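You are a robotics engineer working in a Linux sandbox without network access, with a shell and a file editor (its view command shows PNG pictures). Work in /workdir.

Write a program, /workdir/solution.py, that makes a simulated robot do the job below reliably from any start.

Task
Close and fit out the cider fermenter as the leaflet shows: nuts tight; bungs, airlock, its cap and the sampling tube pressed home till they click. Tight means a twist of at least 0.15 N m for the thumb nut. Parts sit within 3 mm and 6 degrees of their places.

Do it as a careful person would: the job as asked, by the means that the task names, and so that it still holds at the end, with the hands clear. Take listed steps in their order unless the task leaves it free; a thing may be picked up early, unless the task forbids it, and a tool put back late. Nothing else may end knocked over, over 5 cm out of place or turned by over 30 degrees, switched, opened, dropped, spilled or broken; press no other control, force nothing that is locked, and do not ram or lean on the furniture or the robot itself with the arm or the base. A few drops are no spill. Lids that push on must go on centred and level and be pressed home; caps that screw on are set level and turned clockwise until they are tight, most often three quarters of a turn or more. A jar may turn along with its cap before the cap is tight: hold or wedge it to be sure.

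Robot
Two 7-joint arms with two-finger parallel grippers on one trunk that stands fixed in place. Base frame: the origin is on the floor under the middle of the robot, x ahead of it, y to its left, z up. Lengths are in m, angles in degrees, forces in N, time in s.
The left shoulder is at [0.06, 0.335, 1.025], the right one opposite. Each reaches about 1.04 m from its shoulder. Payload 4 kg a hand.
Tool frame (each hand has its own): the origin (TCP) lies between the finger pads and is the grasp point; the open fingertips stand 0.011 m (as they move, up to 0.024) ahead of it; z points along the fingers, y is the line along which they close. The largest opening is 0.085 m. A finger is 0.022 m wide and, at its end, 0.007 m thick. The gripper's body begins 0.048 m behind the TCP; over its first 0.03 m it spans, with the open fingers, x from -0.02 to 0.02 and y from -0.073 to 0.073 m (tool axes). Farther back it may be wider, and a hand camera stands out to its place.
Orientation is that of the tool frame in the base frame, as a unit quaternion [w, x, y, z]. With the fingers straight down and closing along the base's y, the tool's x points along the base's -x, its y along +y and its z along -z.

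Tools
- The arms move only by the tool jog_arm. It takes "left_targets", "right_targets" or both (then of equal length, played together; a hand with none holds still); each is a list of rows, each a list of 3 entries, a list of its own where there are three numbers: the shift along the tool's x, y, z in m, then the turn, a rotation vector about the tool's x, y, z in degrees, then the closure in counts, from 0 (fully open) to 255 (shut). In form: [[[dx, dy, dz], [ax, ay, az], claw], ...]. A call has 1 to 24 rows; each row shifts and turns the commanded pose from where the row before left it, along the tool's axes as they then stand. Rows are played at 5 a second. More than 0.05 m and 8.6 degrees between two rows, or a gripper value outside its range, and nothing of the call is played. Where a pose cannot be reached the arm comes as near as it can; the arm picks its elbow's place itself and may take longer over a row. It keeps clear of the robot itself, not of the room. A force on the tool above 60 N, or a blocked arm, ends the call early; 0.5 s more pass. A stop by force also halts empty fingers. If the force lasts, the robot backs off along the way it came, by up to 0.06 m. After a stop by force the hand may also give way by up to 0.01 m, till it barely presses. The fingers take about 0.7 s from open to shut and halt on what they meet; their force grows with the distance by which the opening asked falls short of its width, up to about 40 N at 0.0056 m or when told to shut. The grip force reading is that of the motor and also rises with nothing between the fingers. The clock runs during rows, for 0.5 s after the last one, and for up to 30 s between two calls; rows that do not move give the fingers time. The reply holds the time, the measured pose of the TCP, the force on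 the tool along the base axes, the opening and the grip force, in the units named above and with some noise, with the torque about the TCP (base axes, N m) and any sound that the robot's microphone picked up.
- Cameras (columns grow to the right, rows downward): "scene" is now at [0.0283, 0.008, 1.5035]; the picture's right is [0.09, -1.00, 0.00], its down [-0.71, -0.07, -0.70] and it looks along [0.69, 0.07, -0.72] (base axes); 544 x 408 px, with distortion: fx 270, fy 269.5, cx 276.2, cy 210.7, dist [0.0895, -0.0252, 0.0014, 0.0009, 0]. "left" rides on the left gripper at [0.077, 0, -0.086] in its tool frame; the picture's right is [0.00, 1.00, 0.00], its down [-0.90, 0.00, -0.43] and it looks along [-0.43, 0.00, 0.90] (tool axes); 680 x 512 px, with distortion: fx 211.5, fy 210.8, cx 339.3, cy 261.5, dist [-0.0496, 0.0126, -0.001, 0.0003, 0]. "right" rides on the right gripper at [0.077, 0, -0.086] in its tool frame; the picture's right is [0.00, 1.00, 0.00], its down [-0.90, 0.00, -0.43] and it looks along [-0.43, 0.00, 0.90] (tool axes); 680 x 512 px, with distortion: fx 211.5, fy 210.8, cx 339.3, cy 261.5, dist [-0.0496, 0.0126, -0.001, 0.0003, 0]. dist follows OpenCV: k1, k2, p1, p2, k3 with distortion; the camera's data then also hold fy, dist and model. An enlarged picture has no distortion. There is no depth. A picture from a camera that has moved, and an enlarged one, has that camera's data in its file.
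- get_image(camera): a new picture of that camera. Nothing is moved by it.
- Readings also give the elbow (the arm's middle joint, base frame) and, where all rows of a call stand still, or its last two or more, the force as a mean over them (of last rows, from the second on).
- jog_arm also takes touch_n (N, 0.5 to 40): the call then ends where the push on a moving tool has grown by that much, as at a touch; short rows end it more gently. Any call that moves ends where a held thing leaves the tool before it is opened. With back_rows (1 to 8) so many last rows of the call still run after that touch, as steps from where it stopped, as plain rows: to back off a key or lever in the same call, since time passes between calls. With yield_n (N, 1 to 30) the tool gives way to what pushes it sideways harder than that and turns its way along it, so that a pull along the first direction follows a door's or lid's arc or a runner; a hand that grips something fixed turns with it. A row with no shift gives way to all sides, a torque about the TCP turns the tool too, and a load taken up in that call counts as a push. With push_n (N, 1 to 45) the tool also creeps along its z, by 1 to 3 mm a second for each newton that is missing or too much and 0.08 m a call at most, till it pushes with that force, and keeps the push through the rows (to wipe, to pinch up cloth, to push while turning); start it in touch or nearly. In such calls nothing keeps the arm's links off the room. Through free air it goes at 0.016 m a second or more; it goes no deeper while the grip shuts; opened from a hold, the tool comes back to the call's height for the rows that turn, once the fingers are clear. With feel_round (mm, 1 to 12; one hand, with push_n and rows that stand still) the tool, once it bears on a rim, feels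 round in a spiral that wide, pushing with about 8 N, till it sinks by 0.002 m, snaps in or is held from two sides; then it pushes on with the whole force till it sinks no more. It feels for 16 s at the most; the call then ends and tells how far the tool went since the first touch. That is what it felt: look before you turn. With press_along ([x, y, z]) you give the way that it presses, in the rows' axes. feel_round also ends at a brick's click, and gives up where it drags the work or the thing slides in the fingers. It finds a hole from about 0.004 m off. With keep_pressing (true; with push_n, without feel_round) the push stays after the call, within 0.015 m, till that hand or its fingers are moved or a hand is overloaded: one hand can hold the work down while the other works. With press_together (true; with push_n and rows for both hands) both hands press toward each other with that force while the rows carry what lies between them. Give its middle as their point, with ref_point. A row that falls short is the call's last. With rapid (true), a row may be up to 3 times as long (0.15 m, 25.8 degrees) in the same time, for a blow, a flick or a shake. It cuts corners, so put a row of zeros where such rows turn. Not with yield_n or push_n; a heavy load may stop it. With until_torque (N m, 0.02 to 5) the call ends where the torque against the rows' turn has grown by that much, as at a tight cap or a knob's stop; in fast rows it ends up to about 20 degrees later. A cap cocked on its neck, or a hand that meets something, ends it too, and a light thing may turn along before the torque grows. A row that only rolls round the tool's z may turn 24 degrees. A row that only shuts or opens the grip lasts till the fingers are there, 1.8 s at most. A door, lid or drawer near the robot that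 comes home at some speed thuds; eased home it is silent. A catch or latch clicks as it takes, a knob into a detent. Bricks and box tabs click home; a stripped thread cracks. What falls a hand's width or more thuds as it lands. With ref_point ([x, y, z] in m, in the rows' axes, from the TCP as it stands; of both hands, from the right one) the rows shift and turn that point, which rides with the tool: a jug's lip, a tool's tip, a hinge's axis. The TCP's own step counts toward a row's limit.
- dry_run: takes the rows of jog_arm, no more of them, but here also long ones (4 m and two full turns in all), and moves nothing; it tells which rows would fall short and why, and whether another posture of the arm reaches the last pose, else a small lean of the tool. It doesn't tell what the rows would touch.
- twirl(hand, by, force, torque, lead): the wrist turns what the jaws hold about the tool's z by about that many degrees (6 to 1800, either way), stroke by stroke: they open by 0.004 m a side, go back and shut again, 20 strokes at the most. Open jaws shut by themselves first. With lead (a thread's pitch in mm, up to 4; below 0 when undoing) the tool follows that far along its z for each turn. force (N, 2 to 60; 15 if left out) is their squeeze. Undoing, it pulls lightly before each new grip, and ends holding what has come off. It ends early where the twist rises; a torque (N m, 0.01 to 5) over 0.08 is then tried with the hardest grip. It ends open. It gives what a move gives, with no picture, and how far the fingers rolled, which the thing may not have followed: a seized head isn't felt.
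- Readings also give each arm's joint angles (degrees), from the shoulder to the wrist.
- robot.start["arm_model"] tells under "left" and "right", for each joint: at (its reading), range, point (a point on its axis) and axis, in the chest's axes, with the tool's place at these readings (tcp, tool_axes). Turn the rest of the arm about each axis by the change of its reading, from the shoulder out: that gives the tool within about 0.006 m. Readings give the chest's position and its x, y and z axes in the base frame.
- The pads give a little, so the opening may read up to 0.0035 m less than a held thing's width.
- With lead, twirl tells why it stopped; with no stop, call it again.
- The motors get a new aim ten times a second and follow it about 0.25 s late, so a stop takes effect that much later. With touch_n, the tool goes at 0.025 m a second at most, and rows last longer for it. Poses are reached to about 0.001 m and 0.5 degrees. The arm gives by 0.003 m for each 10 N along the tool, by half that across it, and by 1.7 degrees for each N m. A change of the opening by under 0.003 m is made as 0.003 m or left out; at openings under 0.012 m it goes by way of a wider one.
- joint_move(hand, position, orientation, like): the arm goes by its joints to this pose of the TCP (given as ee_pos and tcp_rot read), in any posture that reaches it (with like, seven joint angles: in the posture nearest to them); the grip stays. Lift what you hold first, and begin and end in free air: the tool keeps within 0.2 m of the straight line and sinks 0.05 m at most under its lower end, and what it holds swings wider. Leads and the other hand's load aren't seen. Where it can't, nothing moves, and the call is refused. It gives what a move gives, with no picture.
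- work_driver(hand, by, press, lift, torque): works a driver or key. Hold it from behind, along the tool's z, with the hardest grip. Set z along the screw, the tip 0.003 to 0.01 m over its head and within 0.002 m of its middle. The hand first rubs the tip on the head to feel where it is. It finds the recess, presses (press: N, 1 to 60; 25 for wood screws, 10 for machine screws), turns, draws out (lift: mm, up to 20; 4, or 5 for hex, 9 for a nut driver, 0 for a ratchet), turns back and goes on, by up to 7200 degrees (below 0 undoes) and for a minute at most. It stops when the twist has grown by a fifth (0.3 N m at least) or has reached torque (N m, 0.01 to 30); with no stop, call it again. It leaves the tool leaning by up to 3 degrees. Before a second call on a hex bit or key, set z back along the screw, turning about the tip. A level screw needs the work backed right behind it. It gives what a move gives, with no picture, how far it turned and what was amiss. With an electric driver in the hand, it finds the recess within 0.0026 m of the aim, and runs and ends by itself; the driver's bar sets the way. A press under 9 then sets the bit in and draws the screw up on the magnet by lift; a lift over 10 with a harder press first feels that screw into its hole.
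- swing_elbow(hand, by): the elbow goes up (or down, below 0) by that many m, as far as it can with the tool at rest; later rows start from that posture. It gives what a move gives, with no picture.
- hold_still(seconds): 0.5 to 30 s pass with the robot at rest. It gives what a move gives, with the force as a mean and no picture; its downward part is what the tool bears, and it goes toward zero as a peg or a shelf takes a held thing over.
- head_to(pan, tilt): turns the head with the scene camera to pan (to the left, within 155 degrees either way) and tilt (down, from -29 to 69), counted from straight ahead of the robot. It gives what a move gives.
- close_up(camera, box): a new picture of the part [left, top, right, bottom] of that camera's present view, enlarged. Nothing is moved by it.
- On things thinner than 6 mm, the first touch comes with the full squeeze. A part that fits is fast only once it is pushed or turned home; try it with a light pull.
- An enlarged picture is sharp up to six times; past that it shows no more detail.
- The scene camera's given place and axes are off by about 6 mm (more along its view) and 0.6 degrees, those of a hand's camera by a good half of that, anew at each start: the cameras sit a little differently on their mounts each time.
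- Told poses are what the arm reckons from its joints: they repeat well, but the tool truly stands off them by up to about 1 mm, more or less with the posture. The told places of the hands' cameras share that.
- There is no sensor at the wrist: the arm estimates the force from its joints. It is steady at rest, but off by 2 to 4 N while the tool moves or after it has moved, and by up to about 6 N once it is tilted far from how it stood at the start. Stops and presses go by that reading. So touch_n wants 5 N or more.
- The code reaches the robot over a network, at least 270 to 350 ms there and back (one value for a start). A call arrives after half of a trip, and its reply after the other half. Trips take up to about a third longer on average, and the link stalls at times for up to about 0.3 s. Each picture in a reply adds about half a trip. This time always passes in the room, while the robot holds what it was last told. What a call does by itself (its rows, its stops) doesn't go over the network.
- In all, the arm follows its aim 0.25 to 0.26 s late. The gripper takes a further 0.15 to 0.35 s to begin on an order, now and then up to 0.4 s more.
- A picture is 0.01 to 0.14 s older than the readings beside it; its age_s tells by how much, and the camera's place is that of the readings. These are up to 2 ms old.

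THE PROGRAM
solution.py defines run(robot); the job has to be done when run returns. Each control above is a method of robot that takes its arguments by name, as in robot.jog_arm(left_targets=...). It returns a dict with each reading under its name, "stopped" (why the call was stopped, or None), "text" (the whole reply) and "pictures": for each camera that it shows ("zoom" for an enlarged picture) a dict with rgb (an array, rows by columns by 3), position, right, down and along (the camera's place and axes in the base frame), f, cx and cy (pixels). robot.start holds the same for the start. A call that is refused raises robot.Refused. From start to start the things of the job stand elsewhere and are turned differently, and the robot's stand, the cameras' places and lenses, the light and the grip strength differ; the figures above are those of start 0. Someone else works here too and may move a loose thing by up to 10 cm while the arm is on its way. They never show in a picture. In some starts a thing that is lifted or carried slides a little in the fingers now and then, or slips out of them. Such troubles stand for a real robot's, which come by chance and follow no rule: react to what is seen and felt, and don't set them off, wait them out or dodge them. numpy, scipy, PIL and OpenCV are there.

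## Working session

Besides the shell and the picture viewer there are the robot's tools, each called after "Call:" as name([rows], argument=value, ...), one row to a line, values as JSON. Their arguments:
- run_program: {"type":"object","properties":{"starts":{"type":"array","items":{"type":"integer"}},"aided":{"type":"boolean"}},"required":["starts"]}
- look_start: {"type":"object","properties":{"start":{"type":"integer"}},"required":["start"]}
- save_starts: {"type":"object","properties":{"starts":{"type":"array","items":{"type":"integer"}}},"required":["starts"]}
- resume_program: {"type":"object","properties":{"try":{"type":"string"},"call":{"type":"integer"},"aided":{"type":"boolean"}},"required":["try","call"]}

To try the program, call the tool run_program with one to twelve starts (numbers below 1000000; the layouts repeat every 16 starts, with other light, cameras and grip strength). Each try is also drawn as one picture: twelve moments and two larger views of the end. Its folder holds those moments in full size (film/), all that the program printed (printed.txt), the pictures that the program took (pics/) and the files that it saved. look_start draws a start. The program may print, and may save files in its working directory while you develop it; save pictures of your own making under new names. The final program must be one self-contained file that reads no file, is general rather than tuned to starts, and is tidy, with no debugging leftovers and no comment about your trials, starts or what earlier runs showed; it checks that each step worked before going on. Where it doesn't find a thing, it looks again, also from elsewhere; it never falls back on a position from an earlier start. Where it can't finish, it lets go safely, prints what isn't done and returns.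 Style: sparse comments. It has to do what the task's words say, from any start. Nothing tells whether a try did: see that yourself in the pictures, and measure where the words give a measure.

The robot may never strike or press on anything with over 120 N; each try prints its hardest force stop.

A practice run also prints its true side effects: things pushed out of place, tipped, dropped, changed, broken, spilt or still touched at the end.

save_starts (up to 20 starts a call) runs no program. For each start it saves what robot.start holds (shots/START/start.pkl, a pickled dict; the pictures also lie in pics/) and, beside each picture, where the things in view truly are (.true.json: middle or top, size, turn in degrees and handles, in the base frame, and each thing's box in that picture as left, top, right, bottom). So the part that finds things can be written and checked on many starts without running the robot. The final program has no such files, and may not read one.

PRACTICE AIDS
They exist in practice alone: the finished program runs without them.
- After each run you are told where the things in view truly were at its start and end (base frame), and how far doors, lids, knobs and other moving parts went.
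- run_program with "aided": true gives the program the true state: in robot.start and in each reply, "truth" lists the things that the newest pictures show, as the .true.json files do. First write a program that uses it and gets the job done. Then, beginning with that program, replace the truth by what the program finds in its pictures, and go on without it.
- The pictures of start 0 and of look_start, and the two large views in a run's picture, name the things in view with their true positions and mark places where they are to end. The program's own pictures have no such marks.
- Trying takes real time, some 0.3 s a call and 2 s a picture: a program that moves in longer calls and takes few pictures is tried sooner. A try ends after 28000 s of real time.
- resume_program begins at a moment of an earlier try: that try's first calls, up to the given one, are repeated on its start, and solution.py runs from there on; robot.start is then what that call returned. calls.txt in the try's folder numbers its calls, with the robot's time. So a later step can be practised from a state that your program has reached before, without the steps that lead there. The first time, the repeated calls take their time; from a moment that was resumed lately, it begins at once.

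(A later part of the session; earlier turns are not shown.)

```bash
cd /workdir && ls && ls runs | tail -20 && wc -l solution.py bak/final_031.py
```

```text
__pycache__
all_search.sh
bak
build.sh
crop.py
dev.py
final.sh
lg
lint.py
mont.py
off.py
pics
py
runs
shots
solution.py
src
start0
sub.py
sv
t_all.py
t_cal.py
t_choose.py
t_clut.py
t_col.py
t_col2.py
t_crop.py
t_dbg.py
t_edge.py
t_flip.py
t_flip2.py
t_flip3.py
t_geo.py
t_geo2.py
t_geo3.py
t_geo4.py
t_geo5.py
t_grip.py
t_jar.py
t_kin.py
t_mock.py
t_mock2.py
t_plan.py
t_prof.py
t_ref.py
t_search.py
t_spot.py
030_start110
030_start96
030_start99
031_start208
031_start209
031_start210
031_start211
031_start212
031_start213
031_start214
031_start215
032_start216
032_start217
032_start218
032_start219
032_start220
032_start221
032_start222
032_start223
033_start220
  2770 solution.py
  2600 bak/final_031.py
  5370 total
```

```bash
cd /workdir && cp solution.py bak/dev_t9.py && cp bak/final_031.py solution.py && wc -l src/* && cat build.sh final.sh && diff -r bak/src8 src | head -300
```

```text
   195 src/a_base.py
   227 src/b_shapes.py
   120 src/c_parts.py
   282 src/d_fit.py
   156 src/e_find.py
   179 src/f_rig.py
   203 src/g_paths.py
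   127 src/h_grips.py
   347 src/i_eyes.py
   352 src/j_hands.py
   288 src/k_place.py
   164 src/l_job.py
    72 src/x_dev.py
    42 src/x_geo.py
    46 src/x_log.py
    61 src/x_rig0.py
    14 src/x_survey.py
    13 src/x_t1.py
    27 src/x_t2.py
    14 src/x_t3.py
    15 src/x_t4.py
     5 src/x_t5.py
    14 src/x_t6.py
    14 src/x_t7.py
    13 src/x_t8.py
    12 src/x_t9.py
  3002 total
#!/bin/bash
# build.sh extra... : concatenates the sources into solution.py
cd /workdir/src; cat [a-m]_*.py "$@" > ../solution.py
#!/bin/bash
cd /workdir/src; cat [a-m]_*.py | grep -v '  # DBG$' > ../solution.py
diff -r bak/src8/a_base.py src/a_base.py
4a5
> from itertools import product
diff -r bak/src8/b_shapes.py src/b_shapes.py
124a125,132
> class Plate(Slab):
>     """A slab that may show either face."""
> 
>     def skin(self, spacing):
>         points = super().skin(spacing)
>         return np.unique(np.vstack([points, points * (1, 1, 0) + UP * self.heights[0]]), axis=0)
> 
> 
diff -r bak/src8/c_parts.py src/c_parts.py
33c33
<     pieces = [Slab(eared_disc(66, 14, 83, 80), 0, 8.1, "white")]
---
>     pieces = [Plate(eared_disc(66, 14, 83, 80), 0, 8.1, "white")]
36c36
<         pieces.append(Round(collar, at=port_at(colour)[:2] * 1000, quiet=(0, 3), lines=[(outer, 12.5)]))
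---
>         pieces.append(Round(collar, at=port_at(colour)[:2] * 1000, quiet=(0, 3), lines=[(outer, 12.5), (inner, 0)]))
38c38
<         pieces.append(Round([(r, 7), (r + 1, 7), (r + 1, 8.1), (r, 8.1)], at=at, quiet=(0, 1, 2)))
---
>         pieces.append(Round([(r, 7), (r + 1, 7), (r + 1, 8.1), (r, 8.1)], at=at, quiet=(0, 1, 2), lines=[(r, 0)]))
diff -r bak/src8/e_find.py src/e_find.py
40c40
< def attitudes(shape):
---
> def attitudes(shape, fallen=False):
43c43,44
<         return rot(UP, np.arange(0, 360, 6.0))
---
>         turns = rot(UP, np.arange(0, 360, 6.0))
>         return np.vstack([turns, turns @ rot([1, 0, 0], 180.0)]) if fallen else turns
91c92
< def guesses(views, shape, spot, supports):
---
> def guesses(views, shape, spot, supports, fallen=False):
93c94
<     main, found = shape.main, []
---
>     main = shape.main
96,103c97,111
<     for R in attitudes(shape):
<         rest = -((shape.skin(0.004) - main.middle) @ R[2]).min()
<         places = [grid + UP * (level + rest) for level, there in supports
<                   if there(grid).any() and abs(level + rest - spot[2]) < 0.05]
<         if places:
<             poses = pose(R, np.vstack(places) - R @ main.middle)
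<             merit = likelihood(views, shape, poses, 0.8 * (steps[1] - steps[0]))
<             found.append((merit.max(), poses[merit.argmax()]))
---
> 
>     def placed(turns):
>         for R in turns:
>             rest = -((shape.skin(0.004) - main.middle) @ R[2]).min()
>             places = [grid + UP * (level + rest) for level, there in supports
>                       if there(grid).any() and abs(level + rest - spot[2]) < 0.05]
>             if places:
>                 poses = pose(R, np.vstack(places) - R @ main.middle)
>                 merit = likelihood(views, shape, poses, 0.8 * (steps[1] - steps[0]))
>                 yield merit.max(), poses[merit.argmax()]
> 
>     found = list(placed(attitudes(shape, fallen)))
>     if fallen and not shape.round:
>         leans = [rot(axis, lean) for lean in (10.0, 20.0, 32.0, 45.0) for axis in heading(np.arange(0, 360, 22.5))]
>         found += placed([R @ T[:3, :3] for T in distinct(shape, found, 4) for R in leans])
109c117
<     kept, k = [], 2 if shape.round else 0
---
>     kept, axes = [], [2] if shape.round else [0, 2]
111c119
<         if merit > 0.08 and len(kept) < count and all(angle(K[:3, k], T[:3, k]) > 40 for K in kept):
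---
>         if merit > 0.08 and len(kept) < count and all(angle(K.T[axes, :3], T.T[axes, :3]).max() > 40 for K in kept):
diff -r bak/src8/h_grips.py src/h_grips.py
52a53,65
>     @classmethod
>     def on_ears(cls):
>         """Grips across the tapering ears of a lid that lies on its collars; only the pads' leading edges bear on them."""
>         found, width = [], 0.0345
>         ways = product(zip(STUDS, (22.0, 158.0)), (0, 10, 45, 55, 65, 75), (0, 10, -10, 20, -20))
>         for kind, ((stud, inward), tilt, roll) in enumerate(ways):
>             R = rot(heading(inward), 180.0 + roll) @ tool_axes(inward, float(tilt))
>             for x, depth in [(11, 9), (11, 6), (11, 3)] if tilt < 30 else [(0, 0), (-3, 0), (-6, 0)]:
>                 edge = np.array([x / 1000, 0, fingertip(width) - depth / 1000])
>                 G = pose(R, stud + 0.005 * heading(inward) + UP * LID_PLATE / 2 - R @ edge)
>                 found.append((G, width, abs(roll) / 15 + len(found) % 3 / 3 + 1 - tilt / 75, kind))
>         return cls(*map(np.array, zip(*found)))
> 
diff -r bak/src8/i_eyes.py src/i_eyes.py
120c120,121
<         places = [(len(near) / (len(near) + 1), guesses(near, shape, spot, supports)) for near, spot in places if near]
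---
>         fallen = name in self.lifted and name not in self.fitted
>         places = [(len(near) / (len(near) + 1), guesses(near, shape, spot, supports, fallen)) for near, spot in places if near]
Only in src: x_t9.py
```

```bash
cd /workdir && cat src/a_base.py src/c_parts.py src/f_rig.py
```

```text
"""Closes and fits out the cider fermenter in the order of its leaflet."""
import copy
import re
from contextlib import suppress
from itertools import product

import numpy as np
import cv2
from scipy import ndimage
from scipy.sparse.csgraph import dijkstra
from scipy.spatial import cKDTree
from scipy.spatial.distance import cdist
from scipy.spatial.transform import Rotation

UP = np.array([0.0, 0.0, 1.0])
HANDS = ("left", "right")
SIDE = {"left": 1.0, "right": -1.0}
OTHER = {"left": "right", "right": "left"}
MAX_GAP = 0.085
CAMERA_AT = np.array([0.077, 0.0, -0.086])
CAMERA_AXES = np.array([[0, -0.9023, -0.431], [1, 0, 0], [0, -0.431, 0.9023]])


class Trouble(Exception):
    """A step did not work out."""


class NoWay(Trouble):
    """An arm cannot get to its goal."""


class JarLost(Trouble):
    """The jar may no longer be where it was."""


class Refusal(Trouble):
    """The robot did not accept a call."""


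# ---------------------------------------------------------------- geometry

def unit(v):
    v = np.asarray(v, float)
    return v / np.maximum(np.linalg.norm(v, axis=-1, keepdims=True), 1e-12)


def norm(v):
    return np.linalg.norm(v, axis=-1)


def rot(axis, degrees):
    return Rotation.from_rotvec(unit(axis) * np.radians(degrees)[..., None]).as_matrix()


def rotvec(R):
    return Rotation.from_matrix(R).as_rotvec()


def pose(R=np.eye(3), p=(0, 0, 0)):
    T = np.zeros(np.broadcast_shapes(np.shape(R)[:-2], np.shape(p)[:-1]) + (4, 4))
    T[..., :3, :3], T[..., :3, 3], T[..., 3, 3] = R, p, 1
    return T


def inv(T):
    return np.linalg.inv(T)


def apply(T, points):
    """Points carried by one pose, or by each of many."""
    shift = T[..., None, :3, 3] if np.ndim(points) > 1 else T[..., :3, 3]
    return np.asarray(points) @ np.swapaxes(T[..., :3, :3], -1, -2) + shift


def shifted(T, by):
    T = T.copy()
    T[..., :3, 3] += by
    return T


def turned(T, R, about):
    return pose(R, about - R @ about) @ T


def angle(a, b):
    return np.degrees(np.arccos(np.clip(np.sum(unit(a) * unit(b), -1), -1, 1)))


def align(a, b):
    """The least rotation that takes direction a to direction b."""
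    axis = np.cross(unit(a), unit(b))
    if norm(axis) < 1e-8:
        axis = np.cross(a, [0.6, 0.8, 0.01])
    return rot(axis, angle(a, b))


def heading(degrees):
    a = np.radians(degrees)
    return np.stack([np.cos(a), np.sin(a), np.zeros_like(a)], -1)


def azimuth(v):
    return np.degrees(np.arctan2(v[..., 1], v[..., 0]))


def tool_axes(towards, tilt):
    """Fingers tilted from straight down towards an azimuth, the camera on that side."""
    return rot(UP, towards) @ rot([0, 1, 0], -tilt) @ np.diag([1.0, -1.0, -1.0])


def between(A, B, s):
    turn = Rotation.from_rotvec(s * rotvec(A[:3, :3].T @ B[:3, :3])).as_matrix()
    return pose(A[:3, :3] @ turn, A[:3, 3] + s * (B[:3, 3] - A[:3, 3]))


# ---------------------------------------------------------------- arms

def spin(axis, a):
    R = np.zeros(np.shape(a) + (3, 3))
    i, j = (axis + 1) % 3, (axis + 2) % 3
    R[..., axis, axis] = 1
    R[..., i, i] = R[..., j, j] = np.cos(a)
    R[..., j, i], R[..., i, j] = np.sin(a), -np.sin(a)
    return R


class Arm:
    """An ideal shoulder-elbow-wrist chain: enough to judge reach and to choose postures."""

    SWIVELS = np.radians(np.arange(-75, 76, 15.0))

    def __init__(self, hand, start):
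        model = start["arm_model"][hand]
        points = np.array(model["point"])
        self.side = SIDE[hand]
        self.shoulder = np.array(start["chest position"]) + [*points[0, :2], points[1, 2]]
        self.upper, self.fore = norm(points[3] - points[1]), norm(points[5] - points[3])
        self.tool = norm(np.array(model["tcp"]) - points[5])
        self.limits = np.array(model["range"])
        self.signs = np.array([-self.side, 1, self.side, 1, self.side, 1, self.side])

    def forward(self, joints):
        """Tool poses, elbows and wrists."""
        q = (np.radians(joints) * self.signs).T
        R = spin(2, q[0]) @ spin(1, q[1])
        elbow = self.shoulder + self.upper * R[..., 2]
        R = R @ spin(2, q[2]) @ spin(1, q[3])
        wrist = elbow + self.fore * R[..., 2]
        R = R @ spin(2, q[4]) @ spin(1, q[5]) @ spin(2, q[6] + np.pi)
        return pose(R, wrist + self.tool * R[..., 2]), elbow, wrist

    def slack(self, T):
        """How much farther the arm could stretch at these poses."""
        wrist = T[..., :3, 3] - self.tool * T[..., :3, 2]
        return self.upper + self.fore - norm(wrist - self.shoulder)

    def within_reach(self, T, slack=0.015):
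        """The pose, leaned about its TCP as far as the arm needs to reach it."""
        axis = np.cross(-T[:3, 2], self.shoulder - T[:3, 3])
        leaned = np.array([turned(T, R, T[:3, 3]) for R in rot(axis, np.arange(0, 20, 0.5))])
        return leaned[np.argmax(np.minimum(self.slack(leaned), slack))]

    def solve(self, T, near=None):
        """Best joint angles for each pose, and their cost (infinite if out of reach)."""
        T = np.reshape(T, (-1, 1, 4, 4))
        wrist = T[..., :3, 3] - self.tool * T[..., :3, 2] - self.shoulder
        span = norm(wrist)[..., None]
        d = wrist / span
        reach = np.minimum(span, self.upper + self.fore - 1e-4)
        along = (self.upper ** 2 - self.fore ** 2 + reach ** 2) / (2 * reach)
        high = unit(UP - d * d[..., 2:])
        swivel = self.SWIVELS[None, :, None]
        out = np.cos(swivel) * high + np.sin(swivel) * self.side * np.cross(high, d)
        elbow = along * d + np.sqrt(np.maximum(self.upper ** 2 - along ** 2, 0)) * out
        u, f = unit(elbow), unit(reach * d - elbow)
        q1, q2 = np.arctan2(u[..., 1], u[..., 0]), np.arccos(u[..., 2])
        R = spin(2, q1) @ spin(1, q2)
        f = np.einsum("...ji,...j->...i", R, f)
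        q3, q4 = np.arctan2(f[..., 1], f[..., 0]), np.arccos(np.clip(f[..., 2], -1, 1))
        W = np.swapaxes(R @ spin(2, q3) @ spin(1, q4), -1, -2) @ T[..., :3, :3]
        q5, q6 = np.arctan2(W[..., 1, 2], W[..., 0, 2]), np.arccos(np.clip(W[..., 2, 2], -1, 1))
        q7 = np.arctan2(W[..., 2, 1], -W[..., 2, 0]) - np.pi
        q = np.degrees(np.stack([q1, q2, q3, q4, q5, q6, q7], -1))
        q = np.concatenate([q, q * [1, 1, 1, 1, 1, -1, 1] + [0, 0, 0, 0, 180, 0, 180]], 1)
        q = (q * self.signs + 180) % 360 - 180
        margin = np.minimum(q - self.limits[:, 0], self.limits[:, 1] - q)
        cost = (np.maximum(1 - margin / [40, 20, 40, 15, 40, 15, 40], 0) ** 2).sum(-1) * 2
        cost += np.tile((np.degrees(self.SWIVELS) - 15) / 90, 2) ** 2
        cost += ((q[..., 4] / 180) ** 2 + (q[..., 6] / 180) ** 2) * 0.5
        cost += np.maximum(1 - np.abs(q[..., 5]) / 25, 0) + 0.3 * (q[..., 5] < 0)
        if near is not None:
            cost += np.abs(q - near).max(-1) / 150
        cost[(margin.min(-1) < 1.5) | (span[..., 0] > self.upper + self.fore - 0.001)] = np.inf
        best, rows = cost.argmin(1), np.arange(len(q))
        return q[rows, best], cost[rows, best]


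# ---------------------------------------------------------------- the things of the job

SEAT, LID_LEVEL, BOARD = 0.1456, 0.1546, 0.010
STUDS = np.array([[-0.083, 0, 0], [0.083, 0, 0]])
LID_PLATE, PORT_TOP, PLUG = 0.008, 0.0185, 0.014
PORTS = {"red": (90, 16.5, 11.0), "blue": (210, 14.8, 9.4), "yellow": (330, 13.05, 7.7)}
BOARD_HALF = np.array([0.135, 0.14])
HOLDERS = {"red": (-105, 19, 11.5), "blue": (-53, 17, 9.9), "yellow": (-1, 15.7, 8.2)}
NUTS = ("first nut", "second nut")


def port_at(colour):
    return 0.031 * heading(float(PORTS[colour][0]))


def make_jar():
    flange = Slab(eared_disc(70, 14, 83, 80), 131.8, 145.6, "white", bore=62)
    rim = Round([(48.7, 131.8), (66, 131.8), (66, 148.6), (62.5, 148.6), (60.7, 146.6), (60.7, 145.6), (48.7, 145.6)],
                "white", quiet=(0, 1, 4), lines=[(66, 145.6)])
    pin = Round([(0, 145.6), (3.86, 145.6), (3.86, 172), (2.5, 175), (0, 175)], "black", (0, 80), quiet=(2,))
    pieces = [flange, rim, pin, rod(64, 0, 130, plain=True)]
    for at in STUDS[:, :2] * 1000:
        stud = [(0, 154.6), (3, 154.6), (3, 170.4), (2, 171.9), (0, 171.9)]
        pieces += [rod(9, 145.6, 154.6, at=at), Round(stud, at=at, quiet=(2,), lines=[(3, 160.9)])]
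    jar = Shape(*pieces)
    jar.main, jar.hollow = rim, True
    return jar


def make_lid():
    pieces = [Plate(eared_disc(66, 14, 83, 80), 0, 8.1, "white")]
    for colour, (_, outer, inner) in PORTS.items():
        collar = [(inner, 8.1), (outer, 8.1), (outer, 18.5), (inner + 0.8, 18.5), (inner, 17.7)]
        pieces.append(Round(collar, at=port_at(colour)[:2] * 1000, quiet=(0, 3), lines=[(outer, 12.5), (inner, 0)]))
    for at, r in (((-83, 0), 3.64), ((83, 0), 3.64), ((0, 80), 4.6)):
        pieces.append(Round([(r, 7), (r + 1, 7), (r + 1, 8.1), (r, 8.1)], at=at, quiet=(0, 1, 2), lines=[(r, 0)]))
    return Shape(*pieces)


def make_board(posts, rails=()):
    corners = np.array([[-1, -1], [1, -1], [1, 1], [-1, 1]])
    pieces = [Round([(bore, 10), (r, 10), (r, top), (bore, top)], "wood", at, quiet=(0,)) for at, r, bore, top in posts]
    pieces += [Slab(at + corners * (4, 35), 10, 22, plain=True) for at in rails]
    return Shape(Slab(corners * BOARD_HALF * 1000, 0, 10, "board"), *pieces)


def make_bung(colour, head, bore):
    plug = PORTS[colour][2]
    profile = [(bore, 0), (plug - 1.8, 0), (plug, 6), (plug, 14), (head, 14), (head, 26), (head - 1, 27),
               (bore + 1.5, 27), (bore, 25.1)]
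    return Shape(Round(profile, colour, quiet=(0,)))


def make_shapes():
    jar = make_jar()
    nut = Shape(Round([(3.3, 0), (7, 0), (7, 6), (3.3, 6)], "brass", quiet=(3,)),
                Round([(3.3, 6), (12.9, 6), (12.9, 18), (3.3, 18)], "black", quiet=(0,)))
    body = [(0, 0), (2.4, 0), (4, 2.6), (4, 23), (6.7, 23), (16, 29), (16, 66), (14.5, 66), (14.5, 32), (4, 32),
            (4, 71.2), (2.6, 74), (0, 74)]
    bell = [(6.6, 1.2), (8.4, 0), (8.8, 0), (9.3, 0.4), (9.3, 33.4), (0, 33.4), (0, 30.3), (6.6, 30.3)]
    dial = [(0, 104), (18.9, 104), (18.9, 115), (17.9, 116), (0, 116)]
    shapes = {
        "jar": jar,
        "studs": Shape(*jar.pieces[5::2]),
        "lid board": make_board([((x, -95), r, bore, 25) for x, r, bore in HOLDERS.values()], [(-50, 30), (50, 30)]),
        "airlock board": make_board([((-95, 0), 11, 4.5, 80), ((-95, 90), 9.6, 2.8, 80), ((-95, -90), 11.5, 4.8, 34)]),
        "lid": make_lid(),
        "seal ring": Shape(Round([(50.3, 0), (60.2, 0), (60.2, 8.8), (50.3, 8.8)], "orange")),
        "airlock cap": Shape(Round([(16.4, 0), (19.5, 0), (19.5, 22.6), (18.1, 24), (0, 24), (0, 21), (16.4, 21)], "red")),
        "red bung": make_bung("red", 15, 4.45),
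        "blue bung": make_bung("blue", 12.9, 2.4),
        "yellow bung": make_bung("yellow", 11.3, 3.9),
        "bell": Shape(Round(bell, "green", lines=[(9.3, 30.3)], quiet=(1, 7))),
        "sampling tube": Shape(Round([(0, 0), (2.4, 0), (3.5, 2.5), (3.5, 88), (0, 88)], quiet=(3,)),
                               Round([(0, 88), (8, 88), (8, 107), (5, 110), (0, 110)], "black"),
                               Round([(0, 110), (3.6, 110), (3.6, 114.5), (2.6, 120), (0, 120)])),
        "airlock body": Shape(Round(body, "pale", quiet=(2, 8, 9, 10), lines=[(16, 32)])),
        "thermometer": Shape(Round([(0, 0), (1.2, 0), (1.95, 2.5), (1.95, 95), (0, 95)], "pale", quiet=(2,)),
                             rod(6.2, 95, 104), Round(dial, "pale", lines=[(17, 116)], quiet=(3,))),
    }
    return {**shapes, **{name: nut for name in NUTS}}


class Fitting:
    """Where a part belongs on the one that takes it, how deep it goes in, and where it may be held.

    Bands are (bottom, top, width) or (bottom, top, width, x, y); spares serve only to pass the part to the other hand.
    The fingers stay above the part's level "keep", and let go of it "drop" above its place; it may stick "rest" above that.
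    A part that clicks home has a level and an opening at which the fingertips can press on it."""

    def __init__(self, parent, at, entry, keep, bands, spares=(), lean=60, drop=0.0, rest=0.0, pressed=()):
        self.parent, self.at, self.entry, self.keep = parent, pose(p=at), entry / 1000, keep / 1000
        self.bands, self.spares, self.lean, self.drop, self.rest = list(bands), list(spares), lean, drop / 1000, rest / 1000
        self.pressed = [size / 1000 for size in pressed]


def make_fittings():
    collars = [(8.1, 18.5, 2 * PORTS[c][1], *port_at(c)[:2] * 1000) for c in PORTS]
    fittings = {
        "seal ring": Fitting("jar", UP * SEAT, 3, 1.5, [(0, 8.8, 11.2, 0, 54.6)], lean=30, drop=2.5),
        "lid": Fitting("jar", UP * LID_LEVEL, 20.4, 8.1, collars, lean=40),
    }
    for name, stud in zip(NUTS, STUDS):
        fittings[name] = Fitting("jar", stud + UP * (LID_LEVEL + LID_PLATE), 9.4, 0, [(6, 18, 27)], [(0, 6, 14)], lean=20, rest=6)
    for colour, head in (("red", 30), ("blue", 25.8), ("yellow", 22.6)):
        fittings[colour + " bung"] = Fitting("lid", port_at(colour) + UP * (PORT_TOP - PLUG), 14, 14.5, [(14, 26, head)],
                                             [(5, 14, 2 * PORTS[colour][2])], rest=11.5, pressed=(27, 13))
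    stem = [(z, z + 28, 4) for z in (12, 40, 68)]
    fittings.update({
        "airlock body": Fitting("red bung", UP * 0.0036, 23.4, 24, [(29, 50, 32), (45, 66, 32)], [(3, 23, 8)],
                                rest=18, pressed=(66, 24)),
        "bell": Fitting("airlock body", UP * 0.0435, 26, 21, [(17, 33, 18.8)], [(0, 17, 18.8)], lean=70, drop=3),
        "airlock cap": Fitting("airlock body", UP * 0.0595, 6.5, -5, [(0, 23, 39)], rest=5, pressed=(24, 13)),
        "thermometer": Fitting("blue bung", UP * -0.068, 95, 96, [(104, 116, 38)], stem, lean=70),
        "sampling tube": Fitting("yellow bung", UP * -0.062, 89, 89, [(88, 107, 16)], [(z, z + 28, 7) for z in (30, 58)],
                                 rest=8, pressed=(120, 0)),
    })
    return fittings


# ---------------------------------------------------------------- the robot

def fingertip(gap):
    """How far the fingertips stand ahead of the TCP."""
    return 0.024 - 0.057 + np.sqrt(0.057 ** 2 - (gap / 2 - 0.006) ** 2)


class Gripper:
    """Boxes round the fingers, the palm, the camera and the wrist, in the tool frame."""

    solid = True

    def __init__(self, gap, camera=True, tip=None):
        g, tip = gap / 2, fingertip(gap) if tip is None else tip
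        finger = [[-0.011, g, tip - 0.038, 0.011, g + 0.007, tip],
                  [-0.0075, g + 0.007, tip - 0.036, 0.0075, g + 0.0135, tip - 0.008],
                  [-0.0135, g + 0.002, tip - 0.052, 0.0135, g + 0.018, tip - 0.034],
                  [-0.0195, g - 0.004, tip - 0.078, 0.0195, g + 0.027, tip - 0.048]]
        boxes = np.array(finger + [[a, -e, c, d, -b, f] for a, b, c, d, e, f in finger])
        body = [[-0.02, -0.063 - g / 4, -0.105, 0.02, 0.063 + g / 4, -0.05],
                [-0.036, -0.043, -0.15, 0.036, 0.043, -0.08],
                [-0.058, -0.025, -0.125, -0.02, 0.025, -0.076],
                [-0.045, -0.045, -0.35, 0.045, 0.045, -0.14]]
        lens = [[0.02, -0.025, -0.13, 0.102, 0.025, -0.076], [0.02, -0.048, -0.175, 0.085, 0.048, -0.128]]
        boxes = np.vstack([boxes, body] + lens * camera)
        self.centres, self.halves = (boxes[:, :3] + boxes[:, 3:]) / 2, (boxes[:, 3:] - boxes[:, :3]) / 2
        signs = np.array([[x, y, z] for x in (-1, 1) for y in (-1, 1) for z in (-1, 1)])
        self.corners = self.centres[:, None] + self.halves[:, None] * signs

    def tightness(self, points, strictness=1.0):
        """Zero if the points are well clear of the hand, more as they come close, and infinite if they are in its way."""
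        points = points[(np.abs(points[:, 1]) < 0.1) & (points[:, 2] < 0.04) & (np.abs(points[:, 0] - 0.02) < 0.1)]
        out = np.maximum(np.abs(points[:, None] - self.centres) - self.halves, 0)
        least = np.array([1.5, 1.2, 2, 2.5] * 2 + [4, 6, 6, 8, 6, 8])[:len(self.centres)] / 1000 * strictness
        share = (np.sqrt(np.einsum("ijk,ijk->ij", out, out).min(0, initial=1.0)) / least).min()
        return np.inf if share < 1 else 1.5 * max(1 - (share - 1) / 3, 0) ** 2

    def skin(self):
        points = []
        for centre, half in zip(self.centres, self.halves):
            counts = (half * 2 / (0.003 if half[1] < 0.016 else 0.008)).astype(int) + 2
            grid = np.stack(np.meshgrid(*[np.linspace(-1, 1, n) for n in counts]), -1).reshape(-1, 3)
            points.append(centre + half * grid[np.abs(grid).max(1) == 1])
        return np.vstack(points)

    def hides(self, points, eye):
        rays = (eye - points)[:, None] + 1e-12
        a = (self.centres - self.halves - 0.0005 - points[:, None]) / rays
        b = (self.centres + self.halves + 0.0005 - points[:, None]) / rays
        enter, leave = np.minimum(a, b).max(-1), np.maximum(a, b).min(-1)
        return ((enter < leave) & (leave > 0) & (enter < 1)).any(1)


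def hand_balls(gap):
    """Balls (x, y, z, radius) that cover the hand, in the tool frame."""
    g, tip = gap / 2, fingertip(gap)
    half = [[0, g + 0.004, tip - 0.01, 0.015], [0, g + 0.008, tip - 0.032, 0.018], [0, g + 0.012, tip - 0.06, 0.026],
            [0, 0.045, -0.08, 0.033], [0.06, 0.025, -0.15, 0.036]]
    middle = [[0, 0, z, 0.05] for z in (-0.1, -0.135, -0.175, -0.22, -0.265, -0.31)]
    middle += [[0.078, 0, -0.1, 0.034], [-0.04, 0, -0.1, 0.034]]
    return np.array([[x, side * y, z, r] for x, y, z, r in half for side in (1, -1)] + middle)


class Rig:
    """The robot's controls, in poses of the base frame."""

    def __init__(self, robot):
        self.robot, self.state, self.clicked = robot, robot.start, False
        self.arms = {hand: Arm(hand, robot.start) for hand in HANDS}
        self.claw = {hand: 0 for hand in HANDS}
        self.aims = {hand: self.tool(hand) for hand in HANDS}
        self.lenses = robot.start["pictures"]
        self.mounts = {camera: np.eye(4) for camera in self.lenses}
        self.whites = {camera: None for camera in self.lenses}

    def call(self, name, **arguments):
        try:
            reply = getattr(self.robot, name)(**arguments)
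        except self.robot.Refused as refusal:
            raise Refusal(f"{name} was refused: {refusal}") from None
        if "time" in reply:
            self.state = reply
        self.clicked |= bool(re.search("heard:.*(snap|click)", reply["text"]))
        return reply

    def tool(self, hand):
        w, x, y, z = self.state[hand + "_tcp_rot"]
        return pose(Rotation.from_quat([x, y, z, w]).as_matrix(), self.state[hand + "_ee_pos"])

    def joints(self, hand):
        return np.array(self.state[hand + "_joint angles"], float)

    def gap(self, hand):
        return float(self.state[hand + "_finger_gap"])

    def rows(self, hand, path, step):
        A, rows = self.aims[hand], []
        for B in path:
            D = inv(A) @ B
            if norm(D[:3, 3]) > 0.2:
                raise Trouble(f"the {hand} hand is far from where it should be")
            count = int(max(norm(D[:3, 3]) / step, np.degrees(norm(rotvec(D[:3, :3]))) / 8)) + 1
            stops = [between(A, B, k / count) for k in range(count + 1)]
            for D in (inv(P) @ Q for P, Q in zip(stops, stops[1:])):
                rows.append([D[:3, 3].tolist(), np.degrees(rotvec(D[:3, :3])).tolist(), self.claw[hand]])
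            A = B
        return rows

    def play(self, hand, rows, **options):
        """Plays rows, and keeps track of the commanded pose from which the next ones will count."""
        for k in range(0, len(rows), 24):
            reply = self.call("jog_arm", **{hand + "_targets": rows[k:k + 24]}, **options)
            for shift, turn, _ in rows[k:k + 24]:
                self.aims[hand] = self.aims[hand] @ pose(Rotation.from_rotvec(turn, degrees=True).as_matrix(), shift)
            if reply["stopped"] or {"push_n", "yield_n"} & set(options):
                self.aims[hand] = self.tool(hand)
            if reply["stopped"]:
                break
        return reply

    def still(self, hand, count):
        return [[[0, 0, 0], [0, 0, 0], self.claw[hand]]] * count

    def slide(self, hand, *path, step=0.04, **options):
        return self.play(hand, self.rows(hand, path, step), **options)

    def settle(self, hand, T, step=0.02):
        """Goes to a pose in free air, and makes up for what the arm fell short."""
        for _ in range(3):
            reply = self.slide(hand, T, step=step)
            off = inv(self.tool(hand)) @ T
            there = norm(off[:3, 3]) < 0.0012 and norm(rotvec(off[:3, :3])) < 0.01
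            self.aims[hand] = between(self.aims[hand], self.tool(hand), 0.25 if there else 0.8)
            if reply["stopped"] or there:
                break
        if reply["stopped"] or norm(off[:3, 3]) > 0.003:
            raise Trouble(f"the {hand} hand did not get to its place ({reply['stopped']})")

    def open_to(self, hand, gap):
        self.claw[hand] = int(np.clip(round(255 * (1 - gap / MAX_GAP)), 0, 255))
        return self.play(hand, self.still(hand, 2))

    def swing(self, hand, T, joints):
        x, y, z, w = Rotation.from_matrix(T[:3, :3]).as_quat()
        reply = self.call("joint_move", hand=hand, position=T[:3, 3].tolist(), orientation=[w, x, y, z], like=joints.tolist())
        self.aims[hand] = self.tool(hand) if reply["stopped"] else T.copy()
        return reply

    def camera_pose(self, camera):
        if camera in HANDS:
            return self.tool(camera) @ pose(CAMERA_AXES, CAMERA_AT)
        lens = self.lenses[camera]
        return pose(np.column_stack([lens[k] for k in ("right", "down", "along")]), lens["position"])

    def picture(self, camera, points, border=0.01):
        """An enlarged view round the points."""
        lens, X = self.lenses[camera], apply(inv(self.camera_pose(camera)), np.atleast_2d(points))
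        xy = X[:, :2] / np.maximum(X[:, 2:], 0.01)
        r2 = np.minimum(np.sum(xy ** 2, 1, keepdims=True), 3.5)
        uv = [lens["cx"], lens["cy"]] + lens["f"] * xy * (1 + lens["dist"][0] * r2 + lens["dist"][1] * r2 ** 2)
        size, middle = np.array(lens["rgb"].shape[1::-1]), (uv.min(0) + uv.max(0)) / 2
        if X[:, 2].min() < 0.02 or np.any((middle < 0) | (middle > size)):
            raise Trouble(f"the {camera} camera does not see the place")
        share = np.clip(((np.ptp(uv, axis=0) + 2 * lens["f"] * border / X[:, 2].mean()) / size).max(), 1 / 6, 0.95)
        corner = np.clip(middle - share * size / 2, 0, size * (1 - share))
        box = [int(v) for v in (*corner, *(corner + share * size))]
        picture = self.call("close_up", camera=camera, box=box)["pictures"]["zoom"]
        hands = [(Gripper(self.gap(hand), hand != camera), self.tool(hand)) for hand in HANDS]
        return View(camera, picture, self.mounts[camera], hands, self.whites[camera])

    def pictures(self, cameras, points, border=0.01):
        """Views from those of the cameras that see the points."""
        views = []
        for camera in cameras:
            with suppress(Trouble):
                views.append(self.picture(camera, points, border))
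        return views
```

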